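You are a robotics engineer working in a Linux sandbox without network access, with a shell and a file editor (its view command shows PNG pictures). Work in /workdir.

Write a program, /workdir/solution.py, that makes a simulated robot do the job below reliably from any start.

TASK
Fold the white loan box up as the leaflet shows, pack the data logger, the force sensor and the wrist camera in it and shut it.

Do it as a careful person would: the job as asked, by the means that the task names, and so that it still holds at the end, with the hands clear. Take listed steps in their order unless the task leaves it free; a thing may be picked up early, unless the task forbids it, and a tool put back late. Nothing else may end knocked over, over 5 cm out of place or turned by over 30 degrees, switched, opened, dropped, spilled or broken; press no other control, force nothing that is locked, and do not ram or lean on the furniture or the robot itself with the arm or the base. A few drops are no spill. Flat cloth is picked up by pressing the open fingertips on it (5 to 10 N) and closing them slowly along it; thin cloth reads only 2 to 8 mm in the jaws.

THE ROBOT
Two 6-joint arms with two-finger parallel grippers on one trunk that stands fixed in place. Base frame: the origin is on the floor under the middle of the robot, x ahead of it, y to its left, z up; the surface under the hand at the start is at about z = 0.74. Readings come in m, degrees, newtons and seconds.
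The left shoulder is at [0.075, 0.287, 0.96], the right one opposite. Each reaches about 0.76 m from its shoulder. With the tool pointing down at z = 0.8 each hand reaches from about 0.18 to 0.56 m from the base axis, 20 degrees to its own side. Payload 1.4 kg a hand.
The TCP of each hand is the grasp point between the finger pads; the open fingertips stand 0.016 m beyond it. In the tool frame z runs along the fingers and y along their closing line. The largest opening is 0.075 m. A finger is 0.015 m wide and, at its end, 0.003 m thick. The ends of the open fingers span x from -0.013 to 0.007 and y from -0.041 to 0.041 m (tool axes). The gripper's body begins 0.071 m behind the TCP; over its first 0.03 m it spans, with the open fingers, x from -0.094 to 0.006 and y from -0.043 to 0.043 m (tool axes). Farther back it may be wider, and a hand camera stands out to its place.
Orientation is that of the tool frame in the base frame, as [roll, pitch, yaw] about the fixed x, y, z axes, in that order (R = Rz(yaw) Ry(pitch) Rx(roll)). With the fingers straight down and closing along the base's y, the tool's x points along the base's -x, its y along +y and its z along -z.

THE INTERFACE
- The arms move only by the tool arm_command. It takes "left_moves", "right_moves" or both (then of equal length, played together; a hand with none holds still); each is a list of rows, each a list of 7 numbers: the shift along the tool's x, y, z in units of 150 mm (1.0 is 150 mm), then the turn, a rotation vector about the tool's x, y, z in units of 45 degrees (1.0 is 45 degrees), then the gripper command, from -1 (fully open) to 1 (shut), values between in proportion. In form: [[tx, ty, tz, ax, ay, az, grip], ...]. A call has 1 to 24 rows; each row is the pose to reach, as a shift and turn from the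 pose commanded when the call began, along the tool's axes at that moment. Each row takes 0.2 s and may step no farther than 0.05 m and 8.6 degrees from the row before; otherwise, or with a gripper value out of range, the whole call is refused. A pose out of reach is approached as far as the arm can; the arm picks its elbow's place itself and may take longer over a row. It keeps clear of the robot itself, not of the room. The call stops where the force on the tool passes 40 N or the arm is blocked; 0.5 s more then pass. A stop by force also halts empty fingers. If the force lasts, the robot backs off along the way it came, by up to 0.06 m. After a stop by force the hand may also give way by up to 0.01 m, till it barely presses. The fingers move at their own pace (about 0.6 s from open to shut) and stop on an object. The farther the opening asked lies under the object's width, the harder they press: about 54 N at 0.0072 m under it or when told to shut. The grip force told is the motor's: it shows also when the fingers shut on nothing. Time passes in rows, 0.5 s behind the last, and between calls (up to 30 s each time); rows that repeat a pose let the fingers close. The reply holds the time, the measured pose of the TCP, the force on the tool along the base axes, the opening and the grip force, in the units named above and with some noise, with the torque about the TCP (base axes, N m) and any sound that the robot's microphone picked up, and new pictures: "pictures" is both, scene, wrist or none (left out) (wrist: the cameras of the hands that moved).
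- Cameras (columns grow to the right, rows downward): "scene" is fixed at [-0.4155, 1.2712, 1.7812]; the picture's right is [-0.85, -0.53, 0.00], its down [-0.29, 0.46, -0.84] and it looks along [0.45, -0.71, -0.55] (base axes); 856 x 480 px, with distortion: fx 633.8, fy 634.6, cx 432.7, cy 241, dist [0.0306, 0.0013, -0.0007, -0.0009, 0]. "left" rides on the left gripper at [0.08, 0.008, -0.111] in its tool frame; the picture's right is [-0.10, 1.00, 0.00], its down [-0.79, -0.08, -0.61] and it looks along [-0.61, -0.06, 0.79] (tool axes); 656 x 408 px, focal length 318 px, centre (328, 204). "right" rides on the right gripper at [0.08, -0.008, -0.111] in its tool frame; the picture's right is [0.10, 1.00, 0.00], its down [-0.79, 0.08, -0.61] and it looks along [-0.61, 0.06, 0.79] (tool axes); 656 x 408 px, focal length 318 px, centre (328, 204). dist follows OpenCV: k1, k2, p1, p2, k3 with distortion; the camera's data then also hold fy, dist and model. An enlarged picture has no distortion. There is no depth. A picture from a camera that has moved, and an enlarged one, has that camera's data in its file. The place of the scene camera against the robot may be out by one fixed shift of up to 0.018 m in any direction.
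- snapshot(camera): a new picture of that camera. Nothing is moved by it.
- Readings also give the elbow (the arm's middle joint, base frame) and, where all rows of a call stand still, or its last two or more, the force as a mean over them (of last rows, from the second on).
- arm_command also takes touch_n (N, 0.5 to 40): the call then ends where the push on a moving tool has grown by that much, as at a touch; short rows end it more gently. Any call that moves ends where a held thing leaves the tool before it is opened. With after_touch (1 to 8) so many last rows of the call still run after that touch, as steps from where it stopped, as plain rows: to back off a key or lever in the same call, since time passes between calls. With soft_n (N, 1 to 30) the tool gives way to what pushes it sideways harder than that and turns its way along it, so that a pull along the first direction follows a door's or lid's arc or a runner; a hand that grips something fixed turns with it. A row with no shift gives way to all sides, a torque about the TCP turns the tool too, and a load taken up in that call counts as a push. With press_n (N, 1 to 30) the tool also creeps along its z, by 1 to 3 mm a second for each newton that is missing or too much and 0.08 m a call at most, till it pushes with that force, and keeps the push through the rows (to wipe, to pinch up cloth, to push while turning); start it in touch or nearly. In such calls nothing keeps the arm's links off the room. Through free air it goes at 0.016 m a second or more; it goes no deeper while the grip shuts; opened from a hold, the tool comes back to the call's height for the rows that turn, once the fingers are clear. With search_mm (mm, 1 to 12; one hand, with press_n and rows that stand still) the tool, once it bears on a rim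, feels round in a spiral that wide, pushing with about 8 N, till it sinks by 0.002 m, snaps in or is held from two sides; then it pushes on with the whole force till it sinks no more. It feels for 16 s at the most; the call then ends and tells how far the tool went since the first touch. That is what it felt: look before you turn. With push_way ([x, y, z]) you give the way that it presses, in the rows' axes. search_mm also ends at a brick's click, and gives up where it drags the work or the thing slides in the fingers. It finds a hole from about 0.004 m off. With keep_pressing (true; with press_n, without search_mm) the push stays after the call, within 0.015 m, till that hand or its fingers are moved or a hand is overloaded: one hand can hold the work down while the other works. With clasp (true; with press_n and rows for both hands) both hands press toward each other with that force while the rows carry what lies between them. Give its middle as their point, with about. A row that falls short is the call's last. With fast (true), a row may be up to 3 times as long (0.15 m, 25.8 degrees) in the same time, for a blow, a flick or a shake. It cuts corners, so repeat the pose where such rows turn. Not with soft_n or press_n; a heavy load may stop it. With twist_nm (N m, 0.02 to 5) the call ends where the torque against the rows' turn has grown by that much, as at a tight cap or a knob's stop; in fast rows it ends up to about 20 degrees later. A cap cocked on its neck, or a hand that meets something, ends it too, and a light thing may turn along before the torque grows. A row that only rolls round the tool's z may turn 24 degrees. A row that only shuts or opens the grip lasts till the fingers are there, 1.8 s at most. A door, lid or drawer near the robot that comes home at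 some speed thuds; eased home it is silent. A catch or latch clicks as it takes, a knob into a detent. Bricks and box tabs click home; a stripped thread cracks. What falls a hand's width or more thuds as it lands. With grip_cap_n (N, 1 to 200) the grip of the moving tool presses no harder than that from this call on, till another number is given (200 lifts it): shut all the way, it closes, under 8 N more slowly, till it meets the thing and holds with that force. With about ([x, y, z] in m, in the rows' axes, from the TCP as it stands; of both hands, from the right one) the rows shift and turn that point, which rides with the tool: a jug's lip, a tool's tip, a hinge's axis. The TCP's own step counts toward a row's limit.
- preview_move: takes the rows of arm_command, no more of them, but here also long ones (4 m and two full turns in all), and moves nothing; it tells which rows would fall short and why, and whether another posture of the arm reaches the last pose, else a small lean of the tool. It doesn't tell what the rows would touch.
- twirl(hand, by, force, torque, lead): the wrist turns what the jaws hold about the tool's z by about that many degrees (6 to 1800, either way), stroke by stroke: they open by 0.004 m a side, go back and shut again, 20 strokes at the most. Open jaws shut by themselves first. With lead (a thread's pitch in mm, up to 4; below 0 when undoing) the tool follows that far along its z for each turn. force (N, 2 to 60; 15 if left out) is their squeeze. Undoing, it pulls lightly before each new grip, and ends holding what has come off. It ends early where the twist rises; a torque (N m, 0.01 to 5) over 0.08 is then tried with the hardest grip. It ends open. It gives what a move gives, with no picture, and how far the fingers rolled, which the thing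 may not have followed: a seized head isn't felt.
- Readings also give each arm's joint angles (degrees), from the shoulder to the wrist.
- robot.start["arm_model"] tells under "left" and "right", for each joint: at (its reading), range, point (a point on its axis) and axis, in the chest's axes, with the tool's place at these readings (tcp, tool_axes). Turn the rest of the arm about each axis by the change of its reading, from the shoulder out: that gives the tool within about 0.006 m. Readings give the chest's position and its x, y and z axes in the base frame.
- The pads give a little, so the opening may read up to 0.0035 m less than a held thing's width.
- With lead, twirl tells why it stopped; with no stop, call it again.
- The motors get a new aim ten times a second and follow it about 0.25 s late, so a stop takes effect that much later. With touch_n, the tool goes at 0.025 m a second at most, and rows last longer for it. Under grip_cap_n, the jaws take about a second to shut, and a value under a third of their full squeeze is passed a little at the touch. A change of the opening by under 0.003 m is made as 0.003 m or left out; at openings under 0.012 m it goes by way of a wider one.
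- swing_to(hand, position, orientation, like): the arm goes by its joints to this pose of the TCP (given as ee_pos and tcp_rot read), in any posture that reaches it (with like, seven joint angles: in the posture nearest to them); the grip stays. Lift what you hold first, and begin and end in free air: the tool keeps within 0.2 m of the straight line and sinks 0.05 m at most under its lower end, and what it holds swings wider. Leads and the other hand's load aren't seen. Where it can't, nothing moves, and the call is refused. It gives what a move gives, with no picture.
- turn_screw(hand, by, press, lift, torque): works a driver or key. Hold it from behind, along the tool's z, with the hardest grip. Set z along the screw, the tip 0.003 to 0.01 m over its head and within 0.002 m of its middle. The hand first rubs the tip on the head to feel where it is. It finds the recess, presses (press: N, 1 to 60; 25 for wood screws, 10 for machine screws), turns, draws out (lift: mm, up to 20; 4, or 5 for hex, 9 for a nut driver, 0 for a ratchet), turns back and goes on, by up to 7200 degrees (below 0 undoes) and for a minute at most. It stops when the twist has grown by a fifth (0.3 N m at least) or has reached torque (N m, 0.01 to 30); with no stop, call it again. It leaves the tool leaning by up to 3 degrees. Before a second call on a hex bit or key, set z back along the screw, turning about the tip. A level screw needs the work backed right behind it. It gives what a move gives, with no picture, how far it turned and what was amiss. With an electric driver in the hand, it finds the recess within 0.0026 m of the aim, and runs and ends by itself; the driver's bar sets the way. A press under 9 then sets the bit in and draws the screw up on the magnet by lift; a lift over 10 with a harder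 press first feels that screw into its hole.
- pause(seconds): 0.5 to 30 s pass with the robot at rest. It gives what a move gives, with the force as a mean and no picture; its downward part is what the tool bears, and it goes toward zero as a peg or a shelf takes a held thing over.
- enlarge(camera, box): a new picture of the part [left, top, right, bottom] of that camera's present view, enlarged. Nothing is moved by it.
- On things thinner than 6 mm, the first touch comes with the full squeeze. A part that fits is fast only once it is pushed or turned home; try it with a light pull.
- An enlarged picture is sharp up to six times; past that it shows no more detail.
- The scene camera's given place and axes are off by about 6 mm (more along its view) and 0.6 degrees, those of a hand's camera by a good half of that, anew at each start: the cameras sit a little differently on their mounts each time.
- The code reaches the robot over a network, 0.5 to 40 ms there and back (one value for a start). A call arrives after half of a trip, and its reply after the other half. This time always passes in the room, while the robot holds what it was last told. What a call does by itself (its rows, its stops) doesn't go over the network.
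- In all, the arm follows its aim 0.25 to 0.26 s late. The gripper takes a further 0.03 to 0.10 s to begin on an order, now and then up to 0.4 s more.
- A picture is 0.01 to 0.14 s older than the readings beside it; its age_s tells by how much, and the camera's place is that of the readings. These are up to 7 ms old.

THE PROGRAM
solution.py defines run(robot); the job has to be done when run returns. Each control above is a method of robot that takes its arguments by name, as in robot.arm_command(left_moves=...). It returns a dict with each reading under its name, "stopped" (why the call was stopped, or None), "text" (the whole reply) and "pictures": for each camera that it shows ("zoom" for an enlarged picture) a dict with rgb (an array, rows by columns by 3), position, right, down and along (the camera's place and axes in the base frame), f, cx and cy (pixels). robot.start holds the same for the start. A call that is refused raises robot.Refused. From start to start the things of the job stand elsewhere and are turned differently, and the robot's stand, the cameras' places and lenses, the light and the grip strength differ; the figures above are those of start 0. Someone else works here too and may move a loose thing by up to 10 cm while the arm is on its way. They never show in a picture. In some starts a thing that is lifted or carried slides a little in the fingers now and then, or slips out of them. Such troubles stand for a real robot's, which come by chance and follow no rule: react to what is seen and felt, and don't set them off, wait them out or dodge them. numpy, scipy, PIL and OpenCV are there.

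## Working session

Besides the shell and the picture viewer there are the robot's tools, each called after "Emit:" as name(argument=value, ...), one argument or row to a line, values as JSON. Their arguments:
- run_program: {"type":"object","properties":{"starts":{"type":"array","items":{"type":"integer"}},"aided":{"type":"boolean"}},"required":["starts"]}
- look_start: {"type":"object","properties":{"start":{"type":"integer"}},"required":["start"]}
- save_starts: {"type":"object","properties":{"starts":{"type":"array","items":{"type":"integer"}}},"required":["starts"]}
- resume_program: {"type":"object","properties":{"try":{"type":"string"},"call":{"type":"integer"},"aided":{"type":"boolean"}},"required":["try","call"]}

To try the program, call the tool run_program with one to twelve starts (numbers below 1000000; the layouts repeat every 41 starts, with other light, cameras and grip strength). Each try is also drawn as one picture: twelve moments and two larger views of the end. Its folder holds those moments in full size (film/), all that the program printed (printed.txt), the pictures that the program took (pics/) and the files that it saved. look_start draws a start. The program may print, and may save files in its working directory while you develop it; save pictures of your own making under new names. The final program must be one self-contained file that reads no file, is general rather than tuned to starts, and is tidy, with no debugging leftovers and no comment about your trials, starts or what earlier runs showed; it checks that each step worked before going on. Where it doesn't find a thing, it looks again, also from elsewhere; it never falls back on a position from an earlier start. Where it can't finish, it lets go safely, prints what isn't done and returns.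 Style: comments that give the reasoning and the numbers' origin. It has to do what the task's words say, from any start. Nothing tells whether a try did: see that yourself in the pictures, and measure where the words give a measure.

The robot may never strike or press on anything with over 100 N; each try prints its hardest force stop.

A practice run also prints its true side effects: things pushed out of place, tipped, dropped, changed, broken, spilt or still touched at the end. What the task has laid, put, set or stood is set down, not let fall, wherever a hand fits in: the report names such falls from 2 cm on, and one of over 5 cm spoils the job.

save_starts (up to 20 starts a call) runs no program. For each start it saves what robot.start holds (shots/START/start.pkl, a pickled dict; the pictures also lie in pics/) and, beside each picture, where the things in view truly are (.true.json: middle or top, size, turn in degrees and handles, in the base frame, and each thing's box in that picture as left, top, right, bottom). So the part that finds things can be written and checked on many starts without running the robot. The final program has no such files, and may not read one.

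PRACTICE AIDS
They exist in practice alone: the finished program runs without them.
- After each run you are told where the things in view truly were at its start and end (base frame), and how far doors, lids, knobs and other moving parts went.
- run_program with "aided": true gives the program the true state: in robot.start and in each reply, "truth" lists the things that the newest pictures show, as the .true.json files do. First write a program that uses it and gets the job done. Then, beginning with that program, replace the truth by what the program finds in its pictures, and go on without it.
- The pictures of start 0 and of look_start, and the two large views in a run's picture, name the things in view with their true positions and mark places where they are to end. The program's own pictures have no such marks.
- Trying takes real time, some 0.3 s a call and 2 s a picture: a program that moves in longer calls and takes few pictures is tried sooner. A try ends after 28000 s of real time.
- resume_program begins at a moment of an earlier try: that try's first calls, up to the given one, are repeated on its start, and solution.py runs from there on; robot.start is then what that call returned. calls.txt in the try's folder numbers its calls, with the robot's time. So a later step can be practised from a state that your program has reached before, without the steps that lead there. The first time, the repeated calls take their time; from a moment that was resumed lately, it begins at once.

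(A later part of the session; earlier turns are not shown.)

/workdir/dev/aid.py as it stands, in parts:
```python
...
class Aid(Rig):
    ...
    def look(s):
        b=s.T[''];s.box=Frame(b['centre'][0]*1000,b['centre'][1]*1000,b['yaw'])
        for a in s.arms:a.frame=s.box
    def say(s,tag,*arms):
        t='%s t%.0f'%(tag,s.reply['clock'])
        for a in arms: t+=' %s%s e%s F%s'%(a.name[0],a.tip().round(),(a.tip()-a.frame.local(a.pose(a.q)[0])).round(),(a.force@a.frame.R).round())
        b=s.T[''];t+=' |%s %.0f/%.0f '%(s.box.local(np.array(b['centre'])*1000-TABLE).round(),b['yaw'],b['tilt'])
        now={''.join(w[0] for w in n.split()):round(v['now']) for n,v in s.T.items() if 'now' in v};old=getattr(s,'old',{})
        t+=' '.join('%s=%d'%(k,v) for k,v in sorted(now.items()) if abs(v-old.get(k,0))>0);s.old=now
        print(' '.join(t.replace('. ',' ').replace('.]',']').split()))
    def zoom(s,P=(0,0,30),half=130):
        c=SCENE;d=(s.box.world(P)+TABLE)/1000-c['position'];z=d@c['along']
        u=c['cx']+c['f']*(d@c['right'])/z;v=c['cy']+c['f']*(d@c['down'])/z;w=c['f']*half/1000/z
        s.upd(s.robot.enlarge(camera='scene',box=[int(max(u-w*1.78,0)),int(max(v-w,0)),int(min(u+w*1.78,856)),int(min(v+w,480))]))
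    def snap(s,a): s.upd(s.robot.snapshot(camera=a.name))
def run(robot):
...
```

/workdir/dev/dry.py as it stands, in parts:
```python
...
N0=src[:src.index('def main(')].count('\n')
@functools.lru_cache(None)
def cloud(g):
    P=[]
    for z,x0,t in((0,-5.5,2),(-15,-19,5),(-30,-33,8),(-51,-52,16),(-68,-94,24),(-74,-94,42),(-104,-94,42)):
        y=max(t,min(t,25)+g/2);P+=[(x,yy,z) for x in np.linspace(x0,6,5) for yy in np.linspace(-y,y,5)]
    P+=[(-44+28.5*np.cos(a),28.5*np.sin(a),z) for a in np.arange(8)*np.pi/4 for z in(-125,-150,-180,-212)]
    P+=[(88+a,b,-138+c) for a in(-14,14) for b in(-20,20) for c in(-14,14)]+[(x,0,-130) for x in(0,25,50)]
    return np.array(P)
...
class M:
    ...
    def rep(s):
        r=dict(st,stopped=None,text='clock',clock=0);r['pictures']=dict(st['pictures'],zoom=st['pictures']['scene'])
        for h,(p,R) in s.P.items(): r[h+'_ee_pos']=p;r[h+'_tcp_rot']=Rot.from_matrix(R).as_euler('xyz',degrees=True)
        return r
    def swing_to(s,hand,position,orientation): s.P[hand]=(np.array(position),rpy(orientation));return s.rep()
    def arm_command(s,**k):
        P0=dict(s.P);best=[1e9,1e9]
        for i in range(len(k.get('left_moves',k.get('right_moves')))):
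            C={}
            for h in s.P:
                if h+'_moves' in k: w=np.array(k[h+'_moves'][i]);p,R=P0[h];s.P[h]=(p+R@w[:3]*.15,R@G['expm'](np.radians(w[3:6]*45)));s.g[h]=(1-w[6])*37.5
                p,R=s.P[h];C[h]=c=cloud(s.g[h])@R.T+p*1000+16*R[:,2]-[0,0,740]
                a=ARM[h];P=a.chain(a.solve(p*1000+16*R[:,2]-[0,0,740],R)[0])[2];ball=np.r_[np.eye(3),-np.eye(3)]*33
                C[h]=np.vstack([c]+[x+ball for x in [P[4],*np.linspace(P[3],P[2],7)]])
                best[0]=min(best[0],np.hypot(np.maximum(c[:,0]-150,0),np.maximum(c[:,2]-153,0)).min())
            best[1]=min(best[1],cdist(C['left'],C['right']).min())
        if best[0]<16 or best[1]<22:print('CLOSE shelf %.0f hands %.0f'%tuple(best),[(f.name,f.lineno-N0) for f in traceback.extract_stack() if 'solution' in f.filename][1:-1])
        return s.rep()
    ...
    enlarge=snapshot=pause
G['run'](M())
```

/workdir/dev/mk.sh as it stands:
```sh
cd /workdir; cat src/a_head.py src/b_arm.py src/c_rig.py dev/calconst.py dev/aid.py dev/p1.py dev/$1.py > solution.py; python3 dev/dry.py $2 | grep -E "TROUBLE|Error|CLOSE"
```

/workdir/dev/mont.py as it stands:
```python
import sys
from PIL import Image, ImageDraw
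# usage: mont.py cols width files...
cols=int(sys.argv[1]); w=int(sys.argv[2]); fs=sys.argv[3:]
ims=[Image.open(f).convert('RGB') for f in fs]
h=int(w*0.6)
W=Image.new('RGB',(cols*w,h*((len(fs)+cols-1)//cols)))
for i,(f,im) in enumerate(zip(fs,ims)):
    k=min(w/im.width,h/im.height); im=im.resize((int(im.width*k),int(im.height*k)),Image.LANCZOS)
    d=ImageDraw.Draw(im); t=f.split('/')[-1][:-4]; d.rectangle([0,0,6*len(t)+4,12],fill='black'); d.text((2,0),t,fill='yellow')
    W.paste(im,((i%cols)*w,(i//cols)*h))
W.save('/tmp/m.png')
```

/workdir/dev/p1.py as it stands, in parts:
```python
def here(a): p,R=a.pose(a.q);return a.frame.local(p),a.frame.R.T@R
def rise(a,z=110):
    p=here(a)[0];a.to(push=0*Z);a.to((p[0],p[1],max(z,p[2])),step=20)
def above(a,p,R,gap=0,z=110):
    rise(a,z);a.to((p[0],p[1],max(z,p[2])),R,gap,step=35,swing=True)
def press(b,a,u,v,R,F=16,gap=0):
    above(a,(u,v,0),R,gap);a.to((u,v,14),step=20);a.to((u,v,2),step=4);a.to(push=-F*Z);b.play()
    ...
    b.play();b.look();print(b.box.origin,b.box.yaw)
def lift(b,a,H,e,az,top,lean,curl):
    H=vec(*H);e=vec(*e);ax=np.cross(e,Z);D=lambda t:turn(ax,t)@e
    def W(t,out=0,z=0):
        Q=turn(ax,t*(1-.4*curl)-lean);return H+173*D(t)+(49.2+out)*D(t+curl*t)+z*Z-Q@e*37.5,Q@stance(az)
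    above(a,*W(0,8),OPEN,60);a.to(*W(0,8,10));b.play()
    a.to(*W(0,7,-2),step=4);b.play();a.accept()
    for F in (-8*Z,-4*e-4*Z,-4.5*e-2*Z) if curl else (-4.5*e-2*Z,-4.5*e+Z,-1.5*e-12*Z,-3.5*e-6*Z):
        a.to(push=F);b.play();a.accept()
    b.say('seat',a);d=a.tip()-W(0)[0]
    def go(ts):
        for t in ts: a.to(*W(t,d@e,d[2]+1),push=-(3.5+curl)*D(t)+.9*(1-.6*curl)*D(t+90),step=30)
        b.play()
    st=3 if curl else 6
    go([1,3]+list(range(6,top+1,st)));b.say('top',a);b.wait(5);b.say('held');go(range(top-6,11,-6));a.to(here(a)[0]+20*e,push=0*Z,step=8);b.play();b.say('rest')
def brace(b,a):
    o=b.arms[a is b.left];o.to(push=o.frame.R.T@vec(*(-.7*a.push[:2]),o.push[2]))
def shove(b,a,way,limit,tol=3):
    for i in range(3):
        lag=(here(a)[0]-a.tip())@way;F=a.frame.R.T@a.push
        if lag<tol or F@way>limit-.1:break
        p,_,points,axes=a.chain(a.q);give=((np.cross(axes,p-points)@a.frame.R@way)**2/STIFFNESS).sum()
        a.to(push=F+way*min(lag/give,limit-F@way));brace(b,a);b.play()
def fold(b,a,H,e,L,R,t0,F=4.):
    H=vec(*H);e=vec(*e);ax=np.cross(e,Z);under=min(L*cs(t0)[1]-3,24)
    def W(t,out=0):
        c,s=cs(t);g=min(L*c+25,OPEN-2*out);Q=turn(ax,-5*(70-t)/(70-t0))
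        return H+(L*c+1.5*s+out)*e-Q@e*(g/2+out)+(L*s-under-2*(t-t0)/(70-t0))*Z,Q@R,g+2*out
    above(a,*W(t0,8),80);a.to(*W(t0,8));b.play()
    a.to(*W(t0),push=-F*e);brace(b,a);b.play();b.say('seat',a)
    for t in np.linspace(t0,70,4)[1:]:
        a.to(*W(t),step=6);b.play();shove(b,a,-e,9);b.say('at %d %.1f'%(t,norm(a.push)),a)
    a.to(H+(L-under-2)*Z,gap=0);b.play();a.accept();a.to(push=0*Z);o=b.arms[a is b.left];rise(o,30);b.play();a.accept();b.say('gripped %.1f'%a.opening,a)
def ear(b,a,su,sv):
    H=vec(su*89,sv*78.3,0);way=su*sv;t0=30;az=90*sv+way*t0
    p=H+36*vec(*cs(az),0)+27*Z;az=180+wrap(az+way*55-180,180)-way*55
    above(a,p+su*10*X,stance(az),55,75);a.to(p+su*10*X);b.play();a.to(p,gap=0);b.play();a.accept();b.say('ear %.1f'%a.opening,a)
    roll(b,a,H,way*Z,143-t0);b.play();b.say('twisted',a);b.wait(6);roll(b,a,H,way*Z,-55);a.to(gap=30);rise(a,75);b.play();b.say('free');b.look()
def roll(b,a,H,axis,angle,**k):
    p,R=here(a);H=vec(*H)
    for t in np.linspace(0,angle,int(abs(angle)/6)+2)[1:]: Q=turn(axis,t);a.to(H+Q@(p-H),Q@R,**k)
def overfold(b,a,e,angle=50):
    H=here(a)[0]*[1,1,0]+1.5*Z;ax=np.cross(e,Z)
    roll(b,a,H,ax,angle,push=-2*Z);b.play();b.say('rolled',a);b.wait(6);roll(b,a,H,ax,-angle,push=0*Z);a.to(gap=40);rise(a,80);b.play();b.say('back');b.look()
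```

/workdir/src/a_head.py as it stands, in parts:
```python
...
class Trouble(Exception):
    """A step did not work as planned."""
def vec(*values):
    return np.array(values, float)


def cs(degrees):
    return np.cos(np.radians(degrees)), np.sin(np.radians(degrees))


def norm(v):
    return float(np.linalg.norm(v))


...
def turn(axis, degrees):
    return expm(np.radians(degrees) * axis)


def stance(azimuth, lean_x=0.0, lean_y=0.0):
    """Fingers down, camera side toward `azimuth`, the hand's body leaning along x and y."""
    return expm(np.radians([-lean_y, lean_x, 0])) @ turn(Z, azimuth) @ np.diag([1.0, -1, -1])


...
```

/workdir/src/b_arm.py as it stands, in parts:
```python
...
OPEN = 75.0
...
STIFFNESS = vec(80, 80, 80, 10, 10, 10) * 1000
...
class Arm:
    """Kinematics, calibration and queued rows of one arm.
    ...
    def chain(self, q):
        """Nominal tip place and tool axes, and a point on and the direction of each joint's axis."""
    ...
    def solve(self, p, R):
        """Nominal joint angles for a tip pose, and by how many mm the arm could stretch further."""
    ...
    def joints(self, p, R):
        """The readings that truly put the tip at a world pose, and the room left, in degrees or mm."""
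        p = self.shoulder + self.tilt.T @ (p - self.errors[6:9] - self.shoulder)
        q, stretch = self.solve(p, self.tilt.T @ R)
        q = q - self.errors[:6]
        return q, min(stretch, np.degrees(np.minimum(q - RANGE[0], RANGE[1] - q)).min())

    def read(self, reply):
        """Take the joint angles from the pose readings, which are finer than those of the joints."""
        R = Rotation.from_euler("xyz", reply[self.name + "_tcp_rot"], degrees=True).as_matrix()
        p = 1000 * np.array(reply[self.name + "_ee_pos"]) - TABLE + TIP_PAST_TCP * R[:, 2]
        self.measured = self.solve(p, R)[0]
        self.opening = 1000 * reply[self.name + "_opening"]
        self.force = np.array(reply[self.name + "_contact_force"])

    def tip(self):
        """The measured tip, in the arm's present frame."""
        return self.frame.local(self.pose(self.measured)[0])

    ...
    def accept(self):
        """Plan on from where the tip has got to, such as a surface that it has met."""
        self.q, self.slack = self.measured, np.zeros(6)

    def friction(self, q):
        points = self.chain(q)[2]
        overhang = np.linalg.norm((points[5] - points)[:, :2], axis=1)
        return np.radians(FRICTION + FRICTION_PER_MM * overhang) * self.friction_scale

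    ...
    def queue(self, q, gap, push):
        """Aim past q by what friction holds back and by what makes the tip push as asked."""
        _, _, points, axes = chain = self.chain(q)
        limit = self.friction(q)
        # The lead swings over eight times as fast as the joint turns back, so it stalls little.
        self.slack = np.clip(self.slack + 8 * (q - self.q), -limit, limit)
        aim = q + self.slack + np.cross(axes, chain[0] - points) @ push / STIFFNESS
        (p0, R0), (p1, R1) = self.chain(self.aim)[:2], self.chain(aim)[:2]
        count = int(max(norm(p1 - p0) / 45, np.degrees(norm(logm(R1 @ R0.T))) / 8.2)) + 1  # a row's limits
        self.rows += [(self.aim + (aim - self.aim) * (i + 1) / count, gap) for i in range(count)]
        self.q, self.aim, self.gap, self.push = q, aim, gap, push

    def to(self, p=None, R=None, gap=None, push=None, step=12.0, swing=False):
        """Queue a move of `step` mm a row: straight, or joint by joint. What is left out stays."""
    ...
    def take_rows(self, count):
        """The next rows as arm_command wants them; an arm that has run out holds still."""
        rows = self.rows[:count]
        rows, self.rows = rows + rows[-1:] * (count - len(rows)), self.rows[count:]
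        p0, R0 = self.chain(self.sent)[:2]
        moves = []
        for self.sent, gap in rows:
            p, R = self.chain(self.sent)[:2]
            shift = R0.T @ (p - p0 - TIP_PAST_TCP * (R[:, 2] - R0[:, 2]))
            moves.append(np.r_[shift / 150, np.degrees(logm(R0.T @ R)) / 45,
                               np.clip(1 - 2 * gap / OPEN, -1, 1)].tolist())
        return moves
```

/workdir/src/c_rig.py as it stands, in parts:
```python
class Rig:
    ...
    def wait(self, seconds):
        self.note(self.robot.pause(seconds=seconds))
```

```bash
cd /workdir && python3 - <<'EOF'
s=open('src/b_arm.py').read()
s=s.replace("(i + 1) / count, gap) for i","(i + 1) / count, gap, q) for i").replace("for self.sent, gap in rows:","for self.sent, gap, _ in rows:")
open('src/b_arm.py','w').write(s)
s=open('dev/dry.py').read()
i=s.index("        P0=dict(s.P)");j=s.index("        return s.rep()\n    def pause")
s=s[:i]+'''        for h in s.P:
            if h+'_moves' in k: w=np.array(k[h+'_moves'][-1]);p,R=s.P[h];s.P[h]=(p+R@w[:3]*.15,R@G['expm'](np.radians(w[3:6]*45)))
'''+s[j:]
s=s.replace("G['run'](M())",'''ball=np.array([(x,y,z) for x in(-1,0,1) for y in(-1,0,1) for z in(-1,0,1) if x or y or z],float);ball*=35/np.linalg.norm(ball,axis=1)[:,None]
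def body(a,q,g):
    p,R,P,_=a.chain(q);return np.vstack([cloud(round(g))@R.T+p]+[x+ball for x in [P[4],*np.linspace(P[3],P[2],7)]])
play=G['Rig'].play
def checked(b,**k):
    best=np.full(3,1e9)
    for i in range(max(len(a.rows) for a in b.arms)):
        rows=[a.rows[min(i,len(a.rows)-1)] if a.rows else (a.aim,a.gap,a.q) for a in b.arms]
        A=[body(a,r[0],r[1]) for a,r in zip(b.arms,rows)];Q=[body(a,r[2],r[1]) for a,r in zip(b.arms,rows)]
        c=np.vstack(A+Q)
        best=np.minimum(best,[np.hypot(np.maximum(c[:,0]-150,0),np.maximum(c[:,2]-153,0)).min(),cdist(*A).min(),cdist(*Q).min()])
    if (best<[18,22,22]).any():print('CLOSE shelf %.0f aims %.0f hands %.0f'%tuple(best),[(f.name,f.lineno-N0) for f in traceback.extract_stack() if 'solution' in f.filename][1:])
    return play(b,**k)
G['Rig'].play=checked;G['Aid'].need=lambda *a:0
G['run'](M())''')
open('dev/dry.py','w').write(s)
s=open('dev/aid.py').read()
s=s.replace("    def snap(","    def need(s,n,lo):\n        if s.T[n]['now']<lo: raise Trouble(n)\n    def snap(")
open('dev/aid.py','w').write(s)
EOF
sh dev/mk.sh e14 385,77,0; ls runs/039_start23/film; python3 dev/mont.py 2 640 runs/039_start23/film/0[3-4]*
```

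```text
CLOSE shelf 86 aims 27 hands 10 [('main', 4), ('lift', -29), ('go', -31)]
CLOSE shelf 115 aims 29 hands 14 [('main', 4), ('lift', -29), ('go', -31)]
CLOSE shelf 61 aims 37 hands 20 [('main', 5), ('lift', -29), ('go', -31)]
CLOSE shelf 127 aims 76 hands 16 [('main', 14), ('ear', -6)]
CLOSE shelf 127 aims 70 hands 16 [('main', 14), ('ear', -6)]
00_62s.png
01_78s.png
02_91s.png
03_103s.png
04_119s.png
05_134s.png
06_155s.png
07_173s.png
08_200s.png
09_226s.png
10_253s.png
11_273s.png
```

View /tmp/m.png

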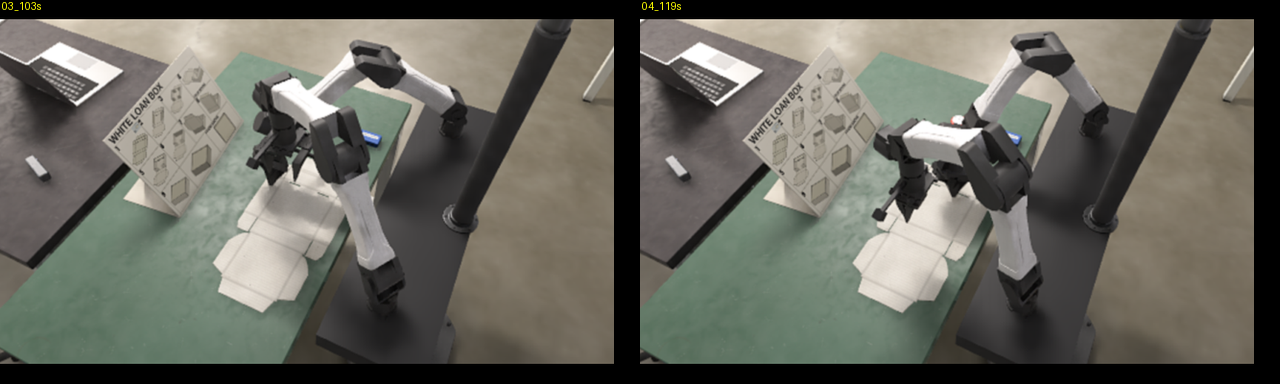

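```bash
cd /workdir && cat > dev/e15.py <<'EOF'
def trial(b,a,lean,f,reseat,ly):
    H=vec(86.5,55,0);e=-X;ax=np.cross(e,Z);D=lambda t:turn(ax,t)@e
    def W(t,out=0,z=0):
        Q=turn(ax,t-lean);return H+(222.2+out)*D(t)+z*Z-Q@e*37.5,Q@stance(90,0,ly)
    b.look();s='lean %d f %.1f re %d ly %d ls %.1f:'%(lean,f,reseat,ly,b.T['left side']['now'])
    above(a,*W(0,8),OPEN,30);a.to(*W(0,8,10));b.play()
    a.to(*W(0,7,-2),step=4);b.play();a.accept();a.to(push=-8*Z);b.play();a.accept()
    rel=lambda:' (%.1f %.1f)'%tuple((a.tip()-W(0)[0])[::2]);s+=rel()
    for fz in(-2,0,2,4,6):
        z=a.tip()[2];a.to(push=-4.5*e+fz*Z);b.play();a.accept();s+=rel()
        if fz>-2 and a.tip()[2]>z+.5:break
    if reseat:
        for F in(-1.5*e-12*Z,-f*e-6*Z): a.to(push=F);b.play();a.accept()
        s+=' re'+rel()
    d=a.tip()-W(0)[0]
    def go(ts):
        for t in ts: a.to(*W(t,d@e,d[2]+1),push=-f*D(t)+.9*D(t+90),step=30)
        b.play()
    go([1,3,6,12,18]);s+=' |'
    for i in range(6):
        s+=' %d'%b.T['']['tilt']
        if b.T['']['tilt']<5:break
        b.wait(1.5)
    go([12,6]);a.to(here(a)[0]+20*e,push=0*Z,step=8);b.play();print(s)
def main(b,L,R):
    rise(L);b.play()
    press(b,R,115,-50,stance(200,-20,-30),15)
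    for k in((3,3.5,1,0),(8,3.5,1,0),(14,3.5,1,0),(8,3.5,0,0),(8,5,1,0),(8,2.2,1,0),(8,3.5,1,20),(3,3.5,1,20),(14,3.5,1,20),(8,3.5,1,-10)): trial(b,L,*k)
    rise(L);rise(R);b.play()
EOF
sh dev/mk.sh e15 385,77,0
```

```text
(no output)
```

Emit:
resume_program(
  try="035_start23",
  call=36,
  aided=true,
)

```text
start 23: the program ran to its end; ended at 326 s after 172 calls; force stops 0; side effects: none; picture: runs/040_start23/film.png
truly, at the start (base frame, m): white loan box middle [0.402, 0.118, 0.741], turned 7.0 degrees; data logger middle [0.292, -0.13, 0.75], turned -66.0 degrees; white loan box inside top [0.402, 0.12, 0.743], turned 7.0 degrees; force sensor middle [0.478, -0.267, 0.75], turned 37.0 degrees; wrist camera middle [0.465, -0.187, 0.75], turned -157.0 degrees; white loan box inner wall middle [0.421, -0.042, 0.741], turned to 0.0 degrees (shut 90.0, open 0.0); white loan box left side middle [0.292, 0.105, 0.741], turned to 0.0 degrees (shut 90.0, open 0.0); white loan box wall top middle [0.418, -0.015, 0.741], turned to -0.0 degrees (shut 90.0, open 0.0); white loan box left front ear middle [0.304, -0.001, 0.741], turned to -0.0 degrees (shut 90.0, open 0.0); white loan box left back ear middle [0.28, 0.21, 0.741], turned to 0.0 degrees (shut 90.0, open 0.0); white loan box front wall middle [0.415, 0.013, 0.741], turned to -0.0 degrees (shut 90.0, open 0.0); white loan box back wall middle [0.39, 0.224, 0.741], turned to -0.0 degrees (shut 90.0, open 0.0); white loan box left lid wing middle [0.278, 0.315, 0.741], turned to 0.0 degrees (shut 90.0, open 0.0); white loan box right front ear middle [0.525, 0.024, 0.741], turned to -0.0 degrees (shut 90.0, open 0.0); white loan box lid middle [0.378, 0.324, 0.741], turned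 to 0.0 degrees (shut 90.0, open 0.0); white loan box right side middle [0.513, 0.131, 0.741], turned to 0.0 degrees (shut 90.0, open 0.0)
truly, at the end (base frame, m): white loan box middle [0.407, 0.097, 0.742], turned -12.0 degrees; white loan box inside top [0.408, 0.099, 0.743], turned -12.0 degrees; force sensor middle [0.478, -0.267, 0.75], turned 37.0 degrees; white loan box right front ear middle [0.494, -0.03, 0.744], turned to 0.3 degrees (shut 90.0, open 0.0); white loan box right side middle [0.516, 0.075, 0.744], turned to 5.9 degrees (shut 90.0, open 0.0); white loan box left side middle [0.298, 0.119, 0.742], turned to 1.3 degrees (shut 90.0, open 0.0); white loan box left back ear middle [0.32, 0.223, 0.742], turned to -0.0 degrees (shut 90.0, open 0.0); white loan box front wall middle [0.386, -0.007, 0.742], turned to 0.9 degrees (shut 90.0, open 0.0); white loan box wall top middle [0.38, -0.034, 0.742], turned to 0.1 degrees (shut 90.0, open 0.0); white loan box back wall middle [0.429, 0.201, 0.742], turned to -0.0 degrees (shut 90.0, open 0.0); white loan box inner wall middle [0.375, -0.061, 0.743], turned to -0.0 degrees (shut 90.0, open 0.0); white loan box left front ear middle [0.277, 0.014, 0.742], turned to -0.0 degrees (shut 90.0, open 0.0); white loan box left lid wing middle [0.351, 0.323, 0.742], turned to 0.0 degrees (shut 90.0, open 0.0); white loan box right back ear middle [0.537, 0.179, 0.744], turned to 0.0 degrees (shut 90.0, open 0.0); white loan box lid middle [0.449, 0.3, 0.741], turned to 0.0 degrees (shut 90.0, open 0.0); leaflet middle [0.787, 0.053, 0.873], turned -85.0 degrees
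truly, parts that move: white loan box inner wall turns from 90 (shut) to 0 (open) degrees: 0 at the start, 0 to 0 on the way, -0 at the end; white loan box left side turns from 90 (shut) to 0 (open) degrees: 0 at the start, 0 to 4.2 on the way, 1.3 at the end; white loan box wall top turns from 90 (shut) to 0 (open) degrees: -0 at the start, -0 to 0.1 on the way, 0.1 at the end; white loan box left front ear turns from 90 (shut) to 0 (open) degrees: -0 at the start, -0 to -0 on the way, -0 at the end; white loan box left back ear turns from 90 (shut) to 0 (open) degrees: 0 at the start, 0 to 0 on the way, -0 at the end; white loan box front wall turns from 90 (shut) to 0 (open) degrees: -0 at the start, -0 to 2.8 on the way, 0.9 at the end; white loan box back wall turns from 90 (shut) to 0 (open) degrees: -0 at the start, -0 to 5.9 on the way, -0 at the end; white loan box left lid wing turns from 90 (shut) to 0 (open) degrees: 0 at the start, 0 to 0.1 on the way, 0 at the end
lean 3 f 3.5 re 1 ly 0 ls 0.0: (-8.4 -2.7) (-6.2 -2.0) (-5.9 -1.9) (3.0 0.0) re (2.7 -0.9) | 17 17 17 17 17 17
lean 8 f 3.5 re 1 ly 0 ls 1.3: (-10.7 -2.7) (-8.7 -1.8) (-8.5 -1.7) (2.8 0.6) re (2.2 -0.2) | 19 19 19 19 19 19
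lean 14 f 3.5 re 1 ly 0 ls 1.3: (-10.8 -2.4) (-8.4 -1.3) (-8.0 -1.1) (5.4 2.1) re (3.1 0.3) | 21 21 21 21 21 21
lean 8 f 3.5 re 0 ly 0 ls 1.3: (-9.9 -2.2) (-7.2 -1.5) (-5.8 -1.2) (3.3 0.6) | 20 21 21 21 21 21
lean 8 f 5.0 re 1 ly 0 ls 1.3: (-8.8 -2.5) (-6.5 -1.7) (-5.8 -1.4) (4.1 0.6) re (3.6 -0.1) | 20 20 20 20 20 20
lean 8 f 2.2 re 1 ly 0 ls 1.4: (-9.9 -2.3) (-7.7 -1.5) (3.4 0.9) re (1.9 -0.3) | 20 20 20 20 20 20
lean 8 f 3.5 re 1 ly 20 ls 1.3: (-10.5 -0.4) (-8.3 0.2) (-7.9 0.4) (2.1 3.0) re (0.4 1.4) | 19 19 19 19 19 20
lean 3 f 3.5 re 1 ly 20 ls 1.3: (-10.2 -0.7) (-8.2 0.0) (-7.9 0.2) (-7.3 0.4) (2.3 2.2) re (1.6 1.0) | 18 18 18 18 18 18
lean 14 f 3.5 re 1 ly 20 ls 1.3: (-10.1 -0.7) (-7.8 0.5) (-7.2 0.8) (3.8 4.8) re (-0.2 1.5) | 20 20 20 20 20 20
lean 8 f 3.5 re 1 ly -10 ls 1.3: (-9.5 -1.2) (-7.5 -0.1) (-5.3 0.5) re (-3.8 0.1) | 20 20 20 20 20 20
```

```bash
cd /workdir
cat > /tmp/t.py <<'EOF'
exec(open('src/a_head.py').read());exec(open('src/b_arm.py').read())
np.set_printoptions(precision=2,suppress=True)
a=Arm('left',vec(60,300,220))
for p,R,e in((vec(480,127,23),stance(90,0,35),vec(-2,11,-13)),(vec(480,127,15),stance(90,0,35),vec(-2,3,-8)),(vec(466,130,40),stance(90,0,20),vec(11,9,2)),(vec(466,130,36),stance(90,0,20),vec(30,7,10)),(vec(480,140,22),stance(90,0,20),vec(5,9,-2))):
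    q=a.joints(p,R)[0];p,_,P,A=a.chain(q);J=np.cross(A,p-P).T;C=J@np.diag(1/STIFFNESS)@J.T
    print(C.ravel(),'force on card',-np.linalg.solve(C,e),'fric',np.abs(np.linalg.solve(C,J*a.friction(q))).sum(1))
EOF
python3 /tmp/t.py
```

```text
[ 8.8  -0.19  2.49 -0.19  5.48 -1.8   2.49 -1.8   3.55] force on card [-0.9  -0.75  3.92] fric [1.55 2.05 5.03]
[ 8.88 -0.21  2.54 -0.21  5.49 -1.81  2.54 -1.81  3.53] force on card [-0.59  0.38  2.89] fric [1.55 2.06 5.05]
[ 8.84 -0.87  2.22 -0.87  6.13 -1.2   2.22 -1.2   2.99] force on card [-1.32 -1.73 -0.39] fric [1.5  1.45 5.04]
[ 8.88 -0.88  2.24 -0.88  6.13 -1.21  2.24 -1.21  2.99] force on card [-3.12 -1.94 -1.8 ] fric [1.5  1.45 5.05]
[ 9.02 -0.79  2.33 -0.79  6.18 -1.16  2.33 -1.16  3.06] force on card [-0.88 -1.42  0.78] fric [1.48 1.41 5.04]
```

```bash
cd /workdir && python3 - <<'EOF'
s=open('dev/p1.py').read()
i=s.index('def lift(');j=s.index('def brace(')
s=s[:i]+'''def lift(b,a,H,e,R,top):
    H=vec(*H);e=vec(*e);ax=np.cross(e,Z);D=lambda t:turn(ax,t)@e
    def W(t,out=0,z=0):
        Q=turn(ax,t*.6-8);return H+173*D(t)+(49.2+out)*D(t+t*t/top)+z*Z-Q@e*37.5,Q@R
    above(a,*W(0,8),OPEN,60);a.to(*W(0,8,10));b.play()
    a.to(*W(0,7,-2),step=4);b.play();a.accept();a.to(push=-8*Z);b.play();a.accept()
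    for fz in(-2,0,2,4,6):
        z=a.tip()[2];a.to(push=-4.5*e+fz*Z);b.play();a.accept()
        if fz>-2 and a.tip()[2]>z+.8:break
    for F in(-1.5*e-12*Z,-4*e-6*Z): a.to(push=F);b.play();a.accept()
    b.say('seat',a);d=a.tip()-W(0)[0]
    def go(ts):
        for t in ts: a.to(*W(t,d@e,d[2]+1),push=-4.5*D(t)+.7*D(t+90),step=30)
        b.play();b.say('at %d'%t,a)
    go([1,3,6,12,18,24]);go(range(28,top+1,4));b.wait(5);b.say('held');go(range(top-6,7,-6));a.to(here(a)[0]+20*e,push=0*Z,step=8);b.play();b.say('rest')
'''+s[j:]
s=s.replace("shove(b,a,-e,9)","shove(b,a,cs(t)[0]*Z-cs(t)[1]*e,8,4)")
open('dev/p1.py','w').write(s)
EOF
cat > dev/e14.py <<'EOF'
def main(b,L,R):
    rise(L);b.play()
    press(b,R,115,-55,stance(270,-8,-35),16);b.say('hold',R)
    lift(b,L,(86.5,35,0),-X,stance(90,0,20),52)
    above(L,(0,160,0),stance(90),0,150);rise(R,60);b.play();b.look();b.say('free')
    for s,n in((1,'right side'),(-1,'left side')):
        b.need(n,6);press(b,R,-25*s,-50,stance(230,-10,-30),18)
        fold(b,L,(86.5*s,50,0),s*X,49.2,stance(90,0,35),b.T[n]['now']);b.need(n,70)
        above(R,(0,-200,0),stance(230,0,-25),0,80);b.play();overfold(b,L,s*X,48);L.to((0,150,100));b.play()
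    press(b,L,0,160,stance(130,0,20),12)
    ear(b,R,1,-1);ear(b,R,-1,-1);R.to((0,-150,90));rise(L,80);b.play()
    press(b,R,0,-125,stance(230,0,-20),12)
    ear(b,L,1,1);ear(b,L,-1,1);rise(R);L.to((0,300,120));b.play();b.zoom()
EOF
sh dev/mk.sh e14 385,77,0
```

```text
(no output)
```

Emit:
resume_program(
  try="035_start23",
  call=36,
  aided=true,
)

```text
start 23: the program ran to its end; ended at 88 s after 15 calls; force stops 0; side effects: loan box right side is still touched; loan box left side is still touched; picture: runs/041_start23/film.png
truly, at the start (base frame, m): white loan box middle [0.402, 0.118, 0.741], turned 7.0 degrees; data logger middle [0.292, -0.13, 0.75], turned -66.0 degrees; white loan box inside top [0.402, 0.12, 0.743], turned 7.0 degrees; force sensor middle [0.478, -0.267, 0.75], turned 37.0 degrees; wrist camera middle [0.465, -0.187, 0.75], turned -157.0 degrees; white loan box inner wall middle [0.421, -0.042, 0.741], turned to 0.0 degrees (shut 90.0, open 0.0); white loan box left side middle [0.292, 0.105, 0.741], turned to 0.0 degrees (shut 90.0, open 0.0); white loan box wall top middle [0.418, -0.015, 0.741], turned to -0.0 degrees (shut 90.0, open 0.0); white loan box left front ear middle [0.304, -0.001, 0.741], turned to -0.0 degrees (shut 90.0, open 0.0); white loan box left back ear middle [0.28, 0.21, 0.741], turned to 0.0 degrees (shut 90.0, open 0.0); white loan box front wall middle [0.415, 0.013, 0.741], turned to -0.0 degrees (shut 90.0, open 0.0); white loan box back wall middle [0.39, 0.224, 0.741], turned to -0.0 degrees (shut 90.0, open 0.0); white loan box left lid wing middle [0.278, 0.315, 0.741], turned to 0.0 degrees (shut 90.0, open 0.0); white loan box right front ear middle [0.525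, 0.024, 0.741], turned to -0.0 degrees (shut 90.0, open 0.0); white loan box lid middle [0.378, 0.324, 0.741], turned to 0.0 degrees (shut 90.0, open 0.0); white loan box right side middle [0.513, 0.131, 0.741], turned to 0.0 degrees (shut 90.0, open 0.0)
truly, at the end (base frame, m): white loan box middle [0.395, 0.079, 0.778], turned -1.0 degrees; white loan box inside top [0.395, 0.08, 0.779], turned -1.0 degrees; force sensor middle [0.478, -0.267, 0.75], turned 37.0 degrees; wrist camera middle [0.387, -0.268, 0.75], turned 180.0 degrees; white loan box right front ear middle [0.495, -0.031, 0.742], turned to 0.3 degrees (shut 90.0, open 0.0); white loan box left side middle [0.295, 0.081, 0.827], turned to 5.0 degrees (shut 90.0, open 0.0); white loan box right side middle [0.498, 0.077, 0.742], turned to 24.4 degrees (shut 90.0, open 0.0); white loan box left back ear middle [0.297, 0.186, 0.827], turned to 0.0 degrees (shut 90.0, open 0.0); white loan box front wall middle [0.393, -0.028, 0.779], turned to 1.9 degrees (shut 90.0, open 0.0); white loan box wall top middle [0.393, -0.055, 0.779], turned to 0.1 degrees (shut 90.0, open 0.0); white loan box back wall middle [0.398, 0.185, 0.781], turned to 6.7 degrees (shut 90.0, open 0.0); white loan box inner wall middle [0.392, -0.083, 0.78], turned to -0.0 degrees (shut 90.0, open 0.0); white loan box left front ear middle [0.292, -0.027, 0.826], turned to 0.0 degrees (shut 90.0, open 0.0); white loan box left lid wing middle [0.315, 0.289, 0.838], turned to 0.1 degrees (shut 90.0, open 0.0); white loan box right back ear middle [0.5, 0.182, 0.742], turned to 0.0 degrees (shut 90.0, open 0.0); white loan box lid middle [0.406, 0.284, 0.795], turned to 2.6 degrees (shut 90.0, open 0.0)
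truly, parts that move: white loan box inner wall turns from 90 (shut) to 0 (open) degrees: 0 at the start, 0 to 0 on the way, -0 at the end; white loan box left side turns from 90 (shut) to 0 (open) degrees: 0 at the start, 0 to 5 on the way, 5 at the end; white loan box wall top turns from 90 (shut) to 0 (open) degrees: -0 at the start, -0 to 0.1 on the way, 0.1 at the end; white loan box left front ear turns from 90 (shut) to 0 (open) degrees: -0 at the start, -0 to -0 on the way, 0 at the end; white loan box left back ear turns from 90 (shut) to 0 (open) degrees: 0 at the start, 0 to 0 on the way, 0 at the end; white loan box front wall turns from 90 (shut) to 0 (open) degrees: -0 at the start, -0 to 1.9 on the way, 1.9 at the end; white loan box back wall turns from 90 (shut) to 0 (open) degrees: -0 at the start, -0 to 6.7 on the way, 6.7 at the end; white loan box left lid wing turns from 90 (shut) to 0 (open) degrees: 0 at the start, 0 to 0.1 on the way, 0.1 at the end
hold t74 r[107 -57 -2] e[-8 -2 -4] F[-1 -1 20] |[-0 1 2] -1/0
seat t86 l[-97 38 6] e[0 0 0] F[-3 1 6] |[1 1 2] -1/0
at 24 t88 l[-71 38 92] e[ 2 3 -4] F[-6 1 1] |[10 2 38] -1/25 bw=7 fw=2 ls=5 rs=24
TROUBLE the left hand cannot reach [412. 112. 170.] [298, 376, 343, 341, 202]
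end t88 l[-71 38 92] e[-79 3 -73] F[-6 1 1] r[108 -56 -2] e[-7 -1 -4] F[-1 -2 21] |[10 2 38] -1/25
```

```bash
cd /workdir && sed -i 's/Q=turn(ax,t\*.6-8)/Q=turn(ax,min(t*.6-8,15))/; s/D(t+t\*t\/top)/D(t+.9*t*t\/top)/' dev/p1.py && python3 - <<'EOF'
s=open('/workdir/dev/dry.py').read()
s=s.replace("best=np.full(3,1e9)","best=np.full(4,1e9)").replace("cdist(*Q).min()])","cdist(*Q).min(),min(np.degrees(np.minimum(q-G['RANGE'][0],G['RANGE'][1]-q)).min() for r in rows for q in(r[0],r[2]))])").replace("[18,22,22]","[18,22,22,3]").replace("hands %.0f'","hands %.0f joint %.0f'")
open('/workdir/dev/dry.py','w').write(s)
EOF
sh dev/mk.sh e14 385,77,-1
```

```text
CLOSE shelf 149 aims 165 hands 165 joint 3 [('main', 2)]
CLOSE shelf 149 aims 94 hands 96 joint 3 [('main', 3), ('press', -65)]
CLOSE shelf 48 aims 90 hands 85 joint 3 [('main', 4), ('lift', -39)]
```

Emit:
resume_program(
  try="035_start23",
  call=36,
  aided=true,
)

```text
start 23: the program ran to its end; ended at 135 s after 33 calls; force stops 0; side effects: none; picture: runs/042_start23/film.png
truly, at the start (base frame, m): white loan box middle [0.402, 0.118, 0.741], turned 7.0 degrees; data logger middle [0.292, -0.13, 0.75], turned -66.0 degrees; white loan box inside top [0.402, 0.12, 0.743], turned 7.0 degrees; force sensor middle [0.478, -0.267, 0.75], turned 37.0 degrees; wrist camera middle [0.465, -0.187, 0.75], turned -157.0 degrees; white loan box inner wall middle [0.421, -0.042, 0.741], turned to 0.0 degrees (shut 90.0, open 0.0); white loan box left side middle [0.292, 0.105, 0.741], turned to 0.0 degrees (shut 90.0, open 0.0); white loan box wall top middle [0.418, -0.015, 0.741], turned to -0.0 degrees (shut 90.0, open 0.0); white loan box left front ear middle [0.304, -0.001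, 0.741], turned to -0.0 degrees (shut 90.0, open 0.0); white loan box left back ear middle [0.28, 0.21, 0.741], turned to 0.0 degrees (shut 90.0, open 0.0); white loan box front wall middle [0.415, 0.013, 0.741], turned to -0.0 degrees (shut 90.0, open 0.0); white loan box back wall middle [0.39, 0.224, 0.741], turned to -0.0 degrees (shut 90.0, open 0.0); white loan box left lid wing middle [0.278, 0.315, 0.741], turned to 0.0 degrees (shut 90.0, open 0.0); white loan box right front ear middle [0.525, 0.024, 0.741], turned to -0.0 degrees (shut 90.0, open 0.0); white loan box lid middle [0.378, 0.324, 0.741], turned to 0.0 degrees (shut 90.0, open 0.0); white loan box right side middle [0.513, 0.131, 0.741], turned to 0.0 degrees (shut 90.0, open 0.0)
truly, at the end (base frame, m): white loan box middle [0.397, 0.083, 0.742], turned -2.0 degrees; data logger middle [0.294, -0.268, 0.75], turned -179.0 degrees; white loan box inside top [0.397, 0.084, 0.743], turned -2.0 degrees; wrist camera middle [0.387, -0.268, 0.75], turned 180.0 degrees; white loan box inner wall middle [0.391, -0.079, 0.742], turned to -0.0 degrees (shut 90.0, open 0.0); white loan box wall top middle [0.392, -0.051, 0.742], turned to 0.1 degrees (shut 90.0, open 0.0); white loan box lid middle [0.406, 0.29, 0.741], turned to 0.0 degrees (shut 90.0, open 0.0); white loan box back wall middle [0.402, 0.189, 0.742], turned to 0.0 degrees (shut 90.0, open 0.0); white loan box front wall middle [0.393, -0.024, 0.742], turned to -0.1 degrees (shut 90.0, open 0.0); white loan box right back ear middle [0.493, 0.184, 0.766], turned to -1.1 degrees (shut 90.0, open 0.0); white loan box left lid wing middle [0.305, 0.297, 0.742], turned to 0.3 degrees (shut 90.0, open 0.0); white loan box right lid wing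 middle [0.507, 0.289, 0.742], turned to 1.4 degrees (shut 90.0, open 0.0); white loan box right front ear middle [0.484, -0.028, 0.766], turned to -1.1 degrees (shut 90.0, open 0.0); white loan box left back ear middle [0.291, 0.193, 0.742], turned to 1.0 degrees (shut 90.0, open 0.0); white loan box left front ear middle [0.282, -0.02, 0.742], turned to 0.0 degrees (shut 90.0, open 0.0); white loan box lid flap middle [0.41, 0.386, 0.742], turned to 0.0 degrees (shut 90.0, open 0.0)
truly, parts that move: white loan box inner wall turns from 90 (shut) to 0 (open) degrees: 0 at the start, 0 to 0 on the way, -0 at the end; white loan box left side turns from 90 (shut) to 0 (open) degrees: 0 at the start, 0 to 8.4 on the way, 0.9 at the end; white loan box wall top turns from 90 (shut) to 0 (open) degrees: -0 at the start, -0 to 0.1 on the way, 0.1 at the end; white loan box left front ear turns from 90 (shut) to 0 (open) degrees: -0 at the start, -0 to -0 on the way, 0 at the end; white loan box left back ear turns from 90 (shut) to 0 (open) degrees: 0 at the start, 0 to 1 on the way, 1 at the end; white loan box front wall turns from 90 (shut) to 0 (open) degrees: -0 at the start, -0.1 to 2.4 on the way, -0.1 at the end; white loan box back wall turns from 90 (shut) to 0 (open) degrees: -0 at the start, -0.2 to 13.6 on the way, 0 at the end; white loan box left lid wing turns from 90 (shut) to 0 (open) degrees: 0 at the start, 0 to 0.3 on the way, 0.3 at the end
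hold t74 r[108 -56 -2] e[-7 -1 -4] F[-1 -1 20] |[-0 1 2] 0/0
seat t86 l[-97 38 7] e[0 0 0] F[-3 -1 6] |[1 1 2] -1/0
at 24 t88 l[-71 38 92] e[ 3 3 -3] F[-6 2 0] |[10 2 38] -1/25 bw=7 fw=2 ls=5 rs=24
at 52 t90 l[ 10 37 176] e[-14 2 -0] F[-8 0 2] |[41 3 75] 0/54 bw=14 ls=8 rfe=2 rs=53
held t96 |[42 3 76] 0/54 bw=13
at 10 t98 l[-61 28 51] e[32 -7 8] F[ 1 -0 -0] |[6 8 6] -4/3 bw=0 fw=1 ls=1 rfe=1 rs=3
rest t99 |[6 8 6] -4/3
free t102 |[0 0 2] -4/0 rlw=1 rs=13
seat t112 l[95 50 8] e[-4 -0 2] F[6 1 1] |[0 0 1] -4/0
at 31 4.0 t113 l[94 50 18] e[-2 -0 -1] F[ 7 0 -1] |[0 0 1] -4/0 rs=29
at 50 4.0 t114 l[90 52 27] e[-1 2 -2] F[ 7 1 -2] |[-1 1 1] -3/0 rs=44
at 70 4.0 t115 l[84 54 34] e[ 1 4 -2] F[ 7 1 -0] |[-3 2 1] -2/0 rs=60
gripped 1.9 t117 l[83 53 42] e[0 0 0] F[-0 0 0] |[-4 2 2] -2/0 rs=88
rolled t122 l[52 53 31] e[-1 -1 2] F[-3 -0 7] |[-1 1 2] -3/1 bw=1 fw=0 lbe=1 rbe=-2 rfe=-1 rs=137
back t132 |[ 6 -2 2] -2/0 bw=0 rbe=-1 rs=80
TROUBLE left side [298, 379, 294]
end t135 l[ -2 152 98] e[-2 2 -2] F[ 3 -0 -2] r[ -14 -200 78] e[-1 -2 -2] F[ 2 -0 -0] |[0 0 2] -2/0
```

```bash
cd /workdir && python3 - <<'EOF'
s=open('dev/p1.py').read()
s=s.replace("go(range(28,top+1,4));b.wait(5);b.say('held');go(range(top-6,7,-6));","""go(range(28,top+1,4))
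    for F in np.arange(5.2,9,.7):
        if (a.tip()-here(a)[0])@D(top)<3:break
        a.to(push=-F*D(top)+.7*D(top+90));b.play();b.say('curl %.1f'%F,a)
    b.wait(5);b.say('held',a);a.accept();p=a.tip();a.to(push=-1.5*D(top));roll(b,a,H,ax,-14,push=0*Z);""").replace("here(a)[0]+20*e,push","here(a)[0]+35*e-25*Z,push")
open('dev/p1.py','w').write(s)
EOF
sh dev/mk.sh e14 385,77,-1
```

```text
CLOSE shelf 149 aims 165 hands 165 joint 3 [('main', 2)]
CLOSE shelf 149 aims 94 hands 96 joint 3 [('main', 3), ('press', -69)]
CLOSE shelf 48 aims 90 hands 85 joint 3 [('main', 4), ('lift', -43)]
```

Emit:
resume_program(
  try="035_start23",
  call=36,
  aided=true,
)

```text
start 23: the program ran to its end; ended at 140 s after 38 calls; force stops 0; side effects: none; picture: runs/043_start23/film.png
truly, at the start (base frame, m): white loan box middle [0.402, 0.118, 0.741], turned 7.0 degrees; data logger middle [0.292, -0.13, 0.75], turned -66.0 degrees; white loan box inside top [0.402, 0.12, 0.743], turned 7.0 degrees; force sensor middle [0.478, -0.267, 0.75], turned 37.0 degrees; wrist camera middle [0.465, -0.187, 0.75], turned -157.0 degrees; white loan box inner wall middle [0.421, -0.042, 0.741], turned to 0.0 degrees (shut 90.0, open 0.0); white loan box left side middle [0.292, 0.105, 0.741], turned to 0.0 degrees (shut 90.0, open 0.0); white loan box wall top middle [0.418, -0.015, 0.741], turned to -0.0 degrees (shut 90.0, open 0.0); white loan box left front ear middle [0.304, -0.001, 0.741], turned to -0.0 degrees (shut 90.0, open 0.0); white loan box left back ear middle [0.28, 0.21, 0.741], turned to 0.0 degrees (shut 90.0, open 0.0); white loan box front wall middle [0.415, 0.013, 0.741], turned to -0.0 degrees (shut 90.0, open 0.0); white loan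 box back wall middle [0.39, 0.224, 0.741], turned to -0.0 degrees (shut 90.0, open 0.0); white loan box left lid wing middle [0.278, 0.315, 0.741], turned to 0.0 degrees (shut 90.0, open 0.0); white loan box right front ear middle [0.525, 0.024, 0.741], turned to -0.0 degrees (shut 90.0, open 0.0); white loan box lid middle [0.378, 0.324, 0.741], turned to 0.0 degrees (shut 90.0, open 0.0); white loan box right side middle [0.513, 0.131, 0.741], turned to 0.0 degrees (shut 90.0, open 0.0)
truly, at the end (base frame, m): white loan box middle [0.398, 0.084, 0.742], turned -2.0 degrees; data logger middle [0.294, -0.268, 0.75], turned -179.0 degrees; white loan box inside top [0.398, 0.086, 0.743], turned -2.0 degrees; wrist camera middle [0.387, -0.268, 0.75], turned 180.0 degrees; white loan box inner wall middle [0.392, -0.077, 0.742], turned to -0.0 degrees (shut 90.0, open 0.0); white loan box wall top middle [0.393, -0.05, 0.742], turned to 0.1 degrees (shut 90.0, open 0.0); white loan box lid middle [0.407, 0.291, 0.741], turned to 0.0 degrees (shut 90.0, open 0.0); white loan box back wall middle [0.403, 0.19, 0.741], turned to 0.0 degrees (shut 90.0, open 0.0); white loan box right back ear middle [0.494, 0.186, 0.766], turned to -1.1 degrees (shut 90.0, open 0.0); white loan box front wall middle [0.394, -0.022, 0.742], turned to -0.1 degrees (shut 90.0, open 0.0); white loan box left lid wing middle [0.306, 0.298, 0.742], turned to 0.2 degrees (shut 90.0, open 0.0); white loan box right lid wing middle [0.508, 0.29, 0.742], turned to 1.2 degrees (shut 90.0, open 0.0); white loan box right front ear middle [0.485, -0.027, 0.766], turned to -1.1 degrees (shut 90.0, open 0.0); white loan box left back ear middle [0.292, 0.194, 0.742], turned to 1.1 degrees (shut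 90.0, open 0.0); white loan box left front ear middle [0.283, -0.019, 0.742], turned to -0.0 degrees (shut 90.0, open 0.0); white loan box lid flap middle [0.411, 0.387, 0.742], turned to 0.0 degrees (shut 90.0, open 0.0)
truly, parts that move: white loan box inner wall turns from 90 (shut) to 0 (open) degrees: 0 at the start, 0 to 0 on the way, -0 at the end; white loan box left side turns from 90 (shut) to 0 (open) degrees: 0 at the start, 0 to 8.6 on the way, 0.5 at the end; white loan box wall top turns from 90 (shut) to 0 (open) degrees: -0 at the start, -0 to 0.1 on the way, 0.1 at the end; white loan box left front ear turns from 90 (shut) to 0 (open) degrees: -0 at the start, -0 to -0 on the way, -0 at the end; white loan box left back ear turns from 90 (shut) to 0 (open) degrees: 0 at the start, 0 to 1.1 on the way, 1.1 at the end; white loan box front wall turns from 90 (shut) to 0 (open) degrees: -0 at the start, -0.1 to 2.4 on the way, -0.1 at the end; white loan box back wall turns from 90 (shut) to 0 (open) degrees: -0 at the start, -0 to 13.5 on the way, 0 at the end; white loan box left lid wing turns from 90 (shut) to 0 (open) degrees: 0 at the start, 0 to 0.2 on the way, 0.2 at the end
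hold t74 r[107 -57 -2] e[-8 -2 -4] F[-1 -1 20] |[-0 1 2] -1/0
seat t86 l[-97 37 6] e[0 0 0] F[-3 1 7] |[1 1 2] -1/0
at 24 t88 l[-71 38 92] e[ 3 3 -3] F[-6 1 1] |[ 9 2 38] -1/25 bw=7 fw=2 ls=5 rs=24
at 52 t90 l[ 11 38 176] e[-13 3 -0] F[-8 1 3] |[41 3 75] -1/54 bw=14 ls=9 rfe=2 rs=53
curl 5.2 t91 l[ 11 38 176] e[-12 3 -0] F[-10 1 3] |[42 3 75] -1/54
curl 5.9 t92 l[ 11 38 175] e[-12 3 -1] F[-8 1 4] |[42 3 75] -1/54 bw=13
curl 6.6 t92 l[ 11 38 175] e[-13 3 -1] F[-7 -1 4] |[42 3 75] -1/54
curl 7.3 t93 l[ 11 38 175] e[-12 3 -1] F[-8 0 5] |[42 3 75] -1/54
curl 8.0 t94 l[ 11 38 175] e[-12 3 -1] F[-8 0 5] |[42 3 75] -1/54
curl 8.7 t94 l[ 11 38 175] e[-12 3 -1] F[-9 0 6] |[42 3 75] -1/54
held t100 l[ 12 39 175] e[-11 4 -1] F[-8 0 6] |[42 4 75] -1/54
rest t103 |[6 8 4] -4/1 bw=0 fw=1 ls=0 rfe=1 rs=1
free t106 |[0 0 2] -4/0 rlw=1 rs=10
seat t115 l[96 50 7] e[-3 -0 1] F[ 7 -0 -0] |[-0 1 1] -4/0 fw=0 rs=11
at 30 4.0 t116 l[95 50 19] e[-1 -0 -1] F[ 8 -1 -1] |[-0 1 1] -4/0 rs=27
at 50 4.0 t118 l[92 51 28] e[ 1 1 -3] F[7 0 0] |[-1 1 1] -3/0 rs=42
at 70 4.0 t119 l[86 54 36] e[ 2 4 -2] F[ 7 1 -0] |[-3 2 1] -2/0 rs=59
gripped 1.9 t122 l[84 54 43] e[0 0 0] F[ 1 -1 0] |[-3 2 2] -2/0 rs=88
rolled t127 l[53 53 32] e[ 1 -1 3] F[-1 1 6] |[1 2 3] -3/1 bw=1 lbe=1 rbe=-2 rfe=-2 rs=137
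back t137 |[ 7 -1 2] -2/0 bw=0 rbe=-1 rfe=-1 rs=80
TROUBLE left side [298, 383, 294]
end t140 l[ 0 151 99] e[ 0 1 -1] F[2 0 0] r[ -15 -203 76] e[-1 -3 -4] F[ 2 1 -0] |[0 0 2] -2/0
```

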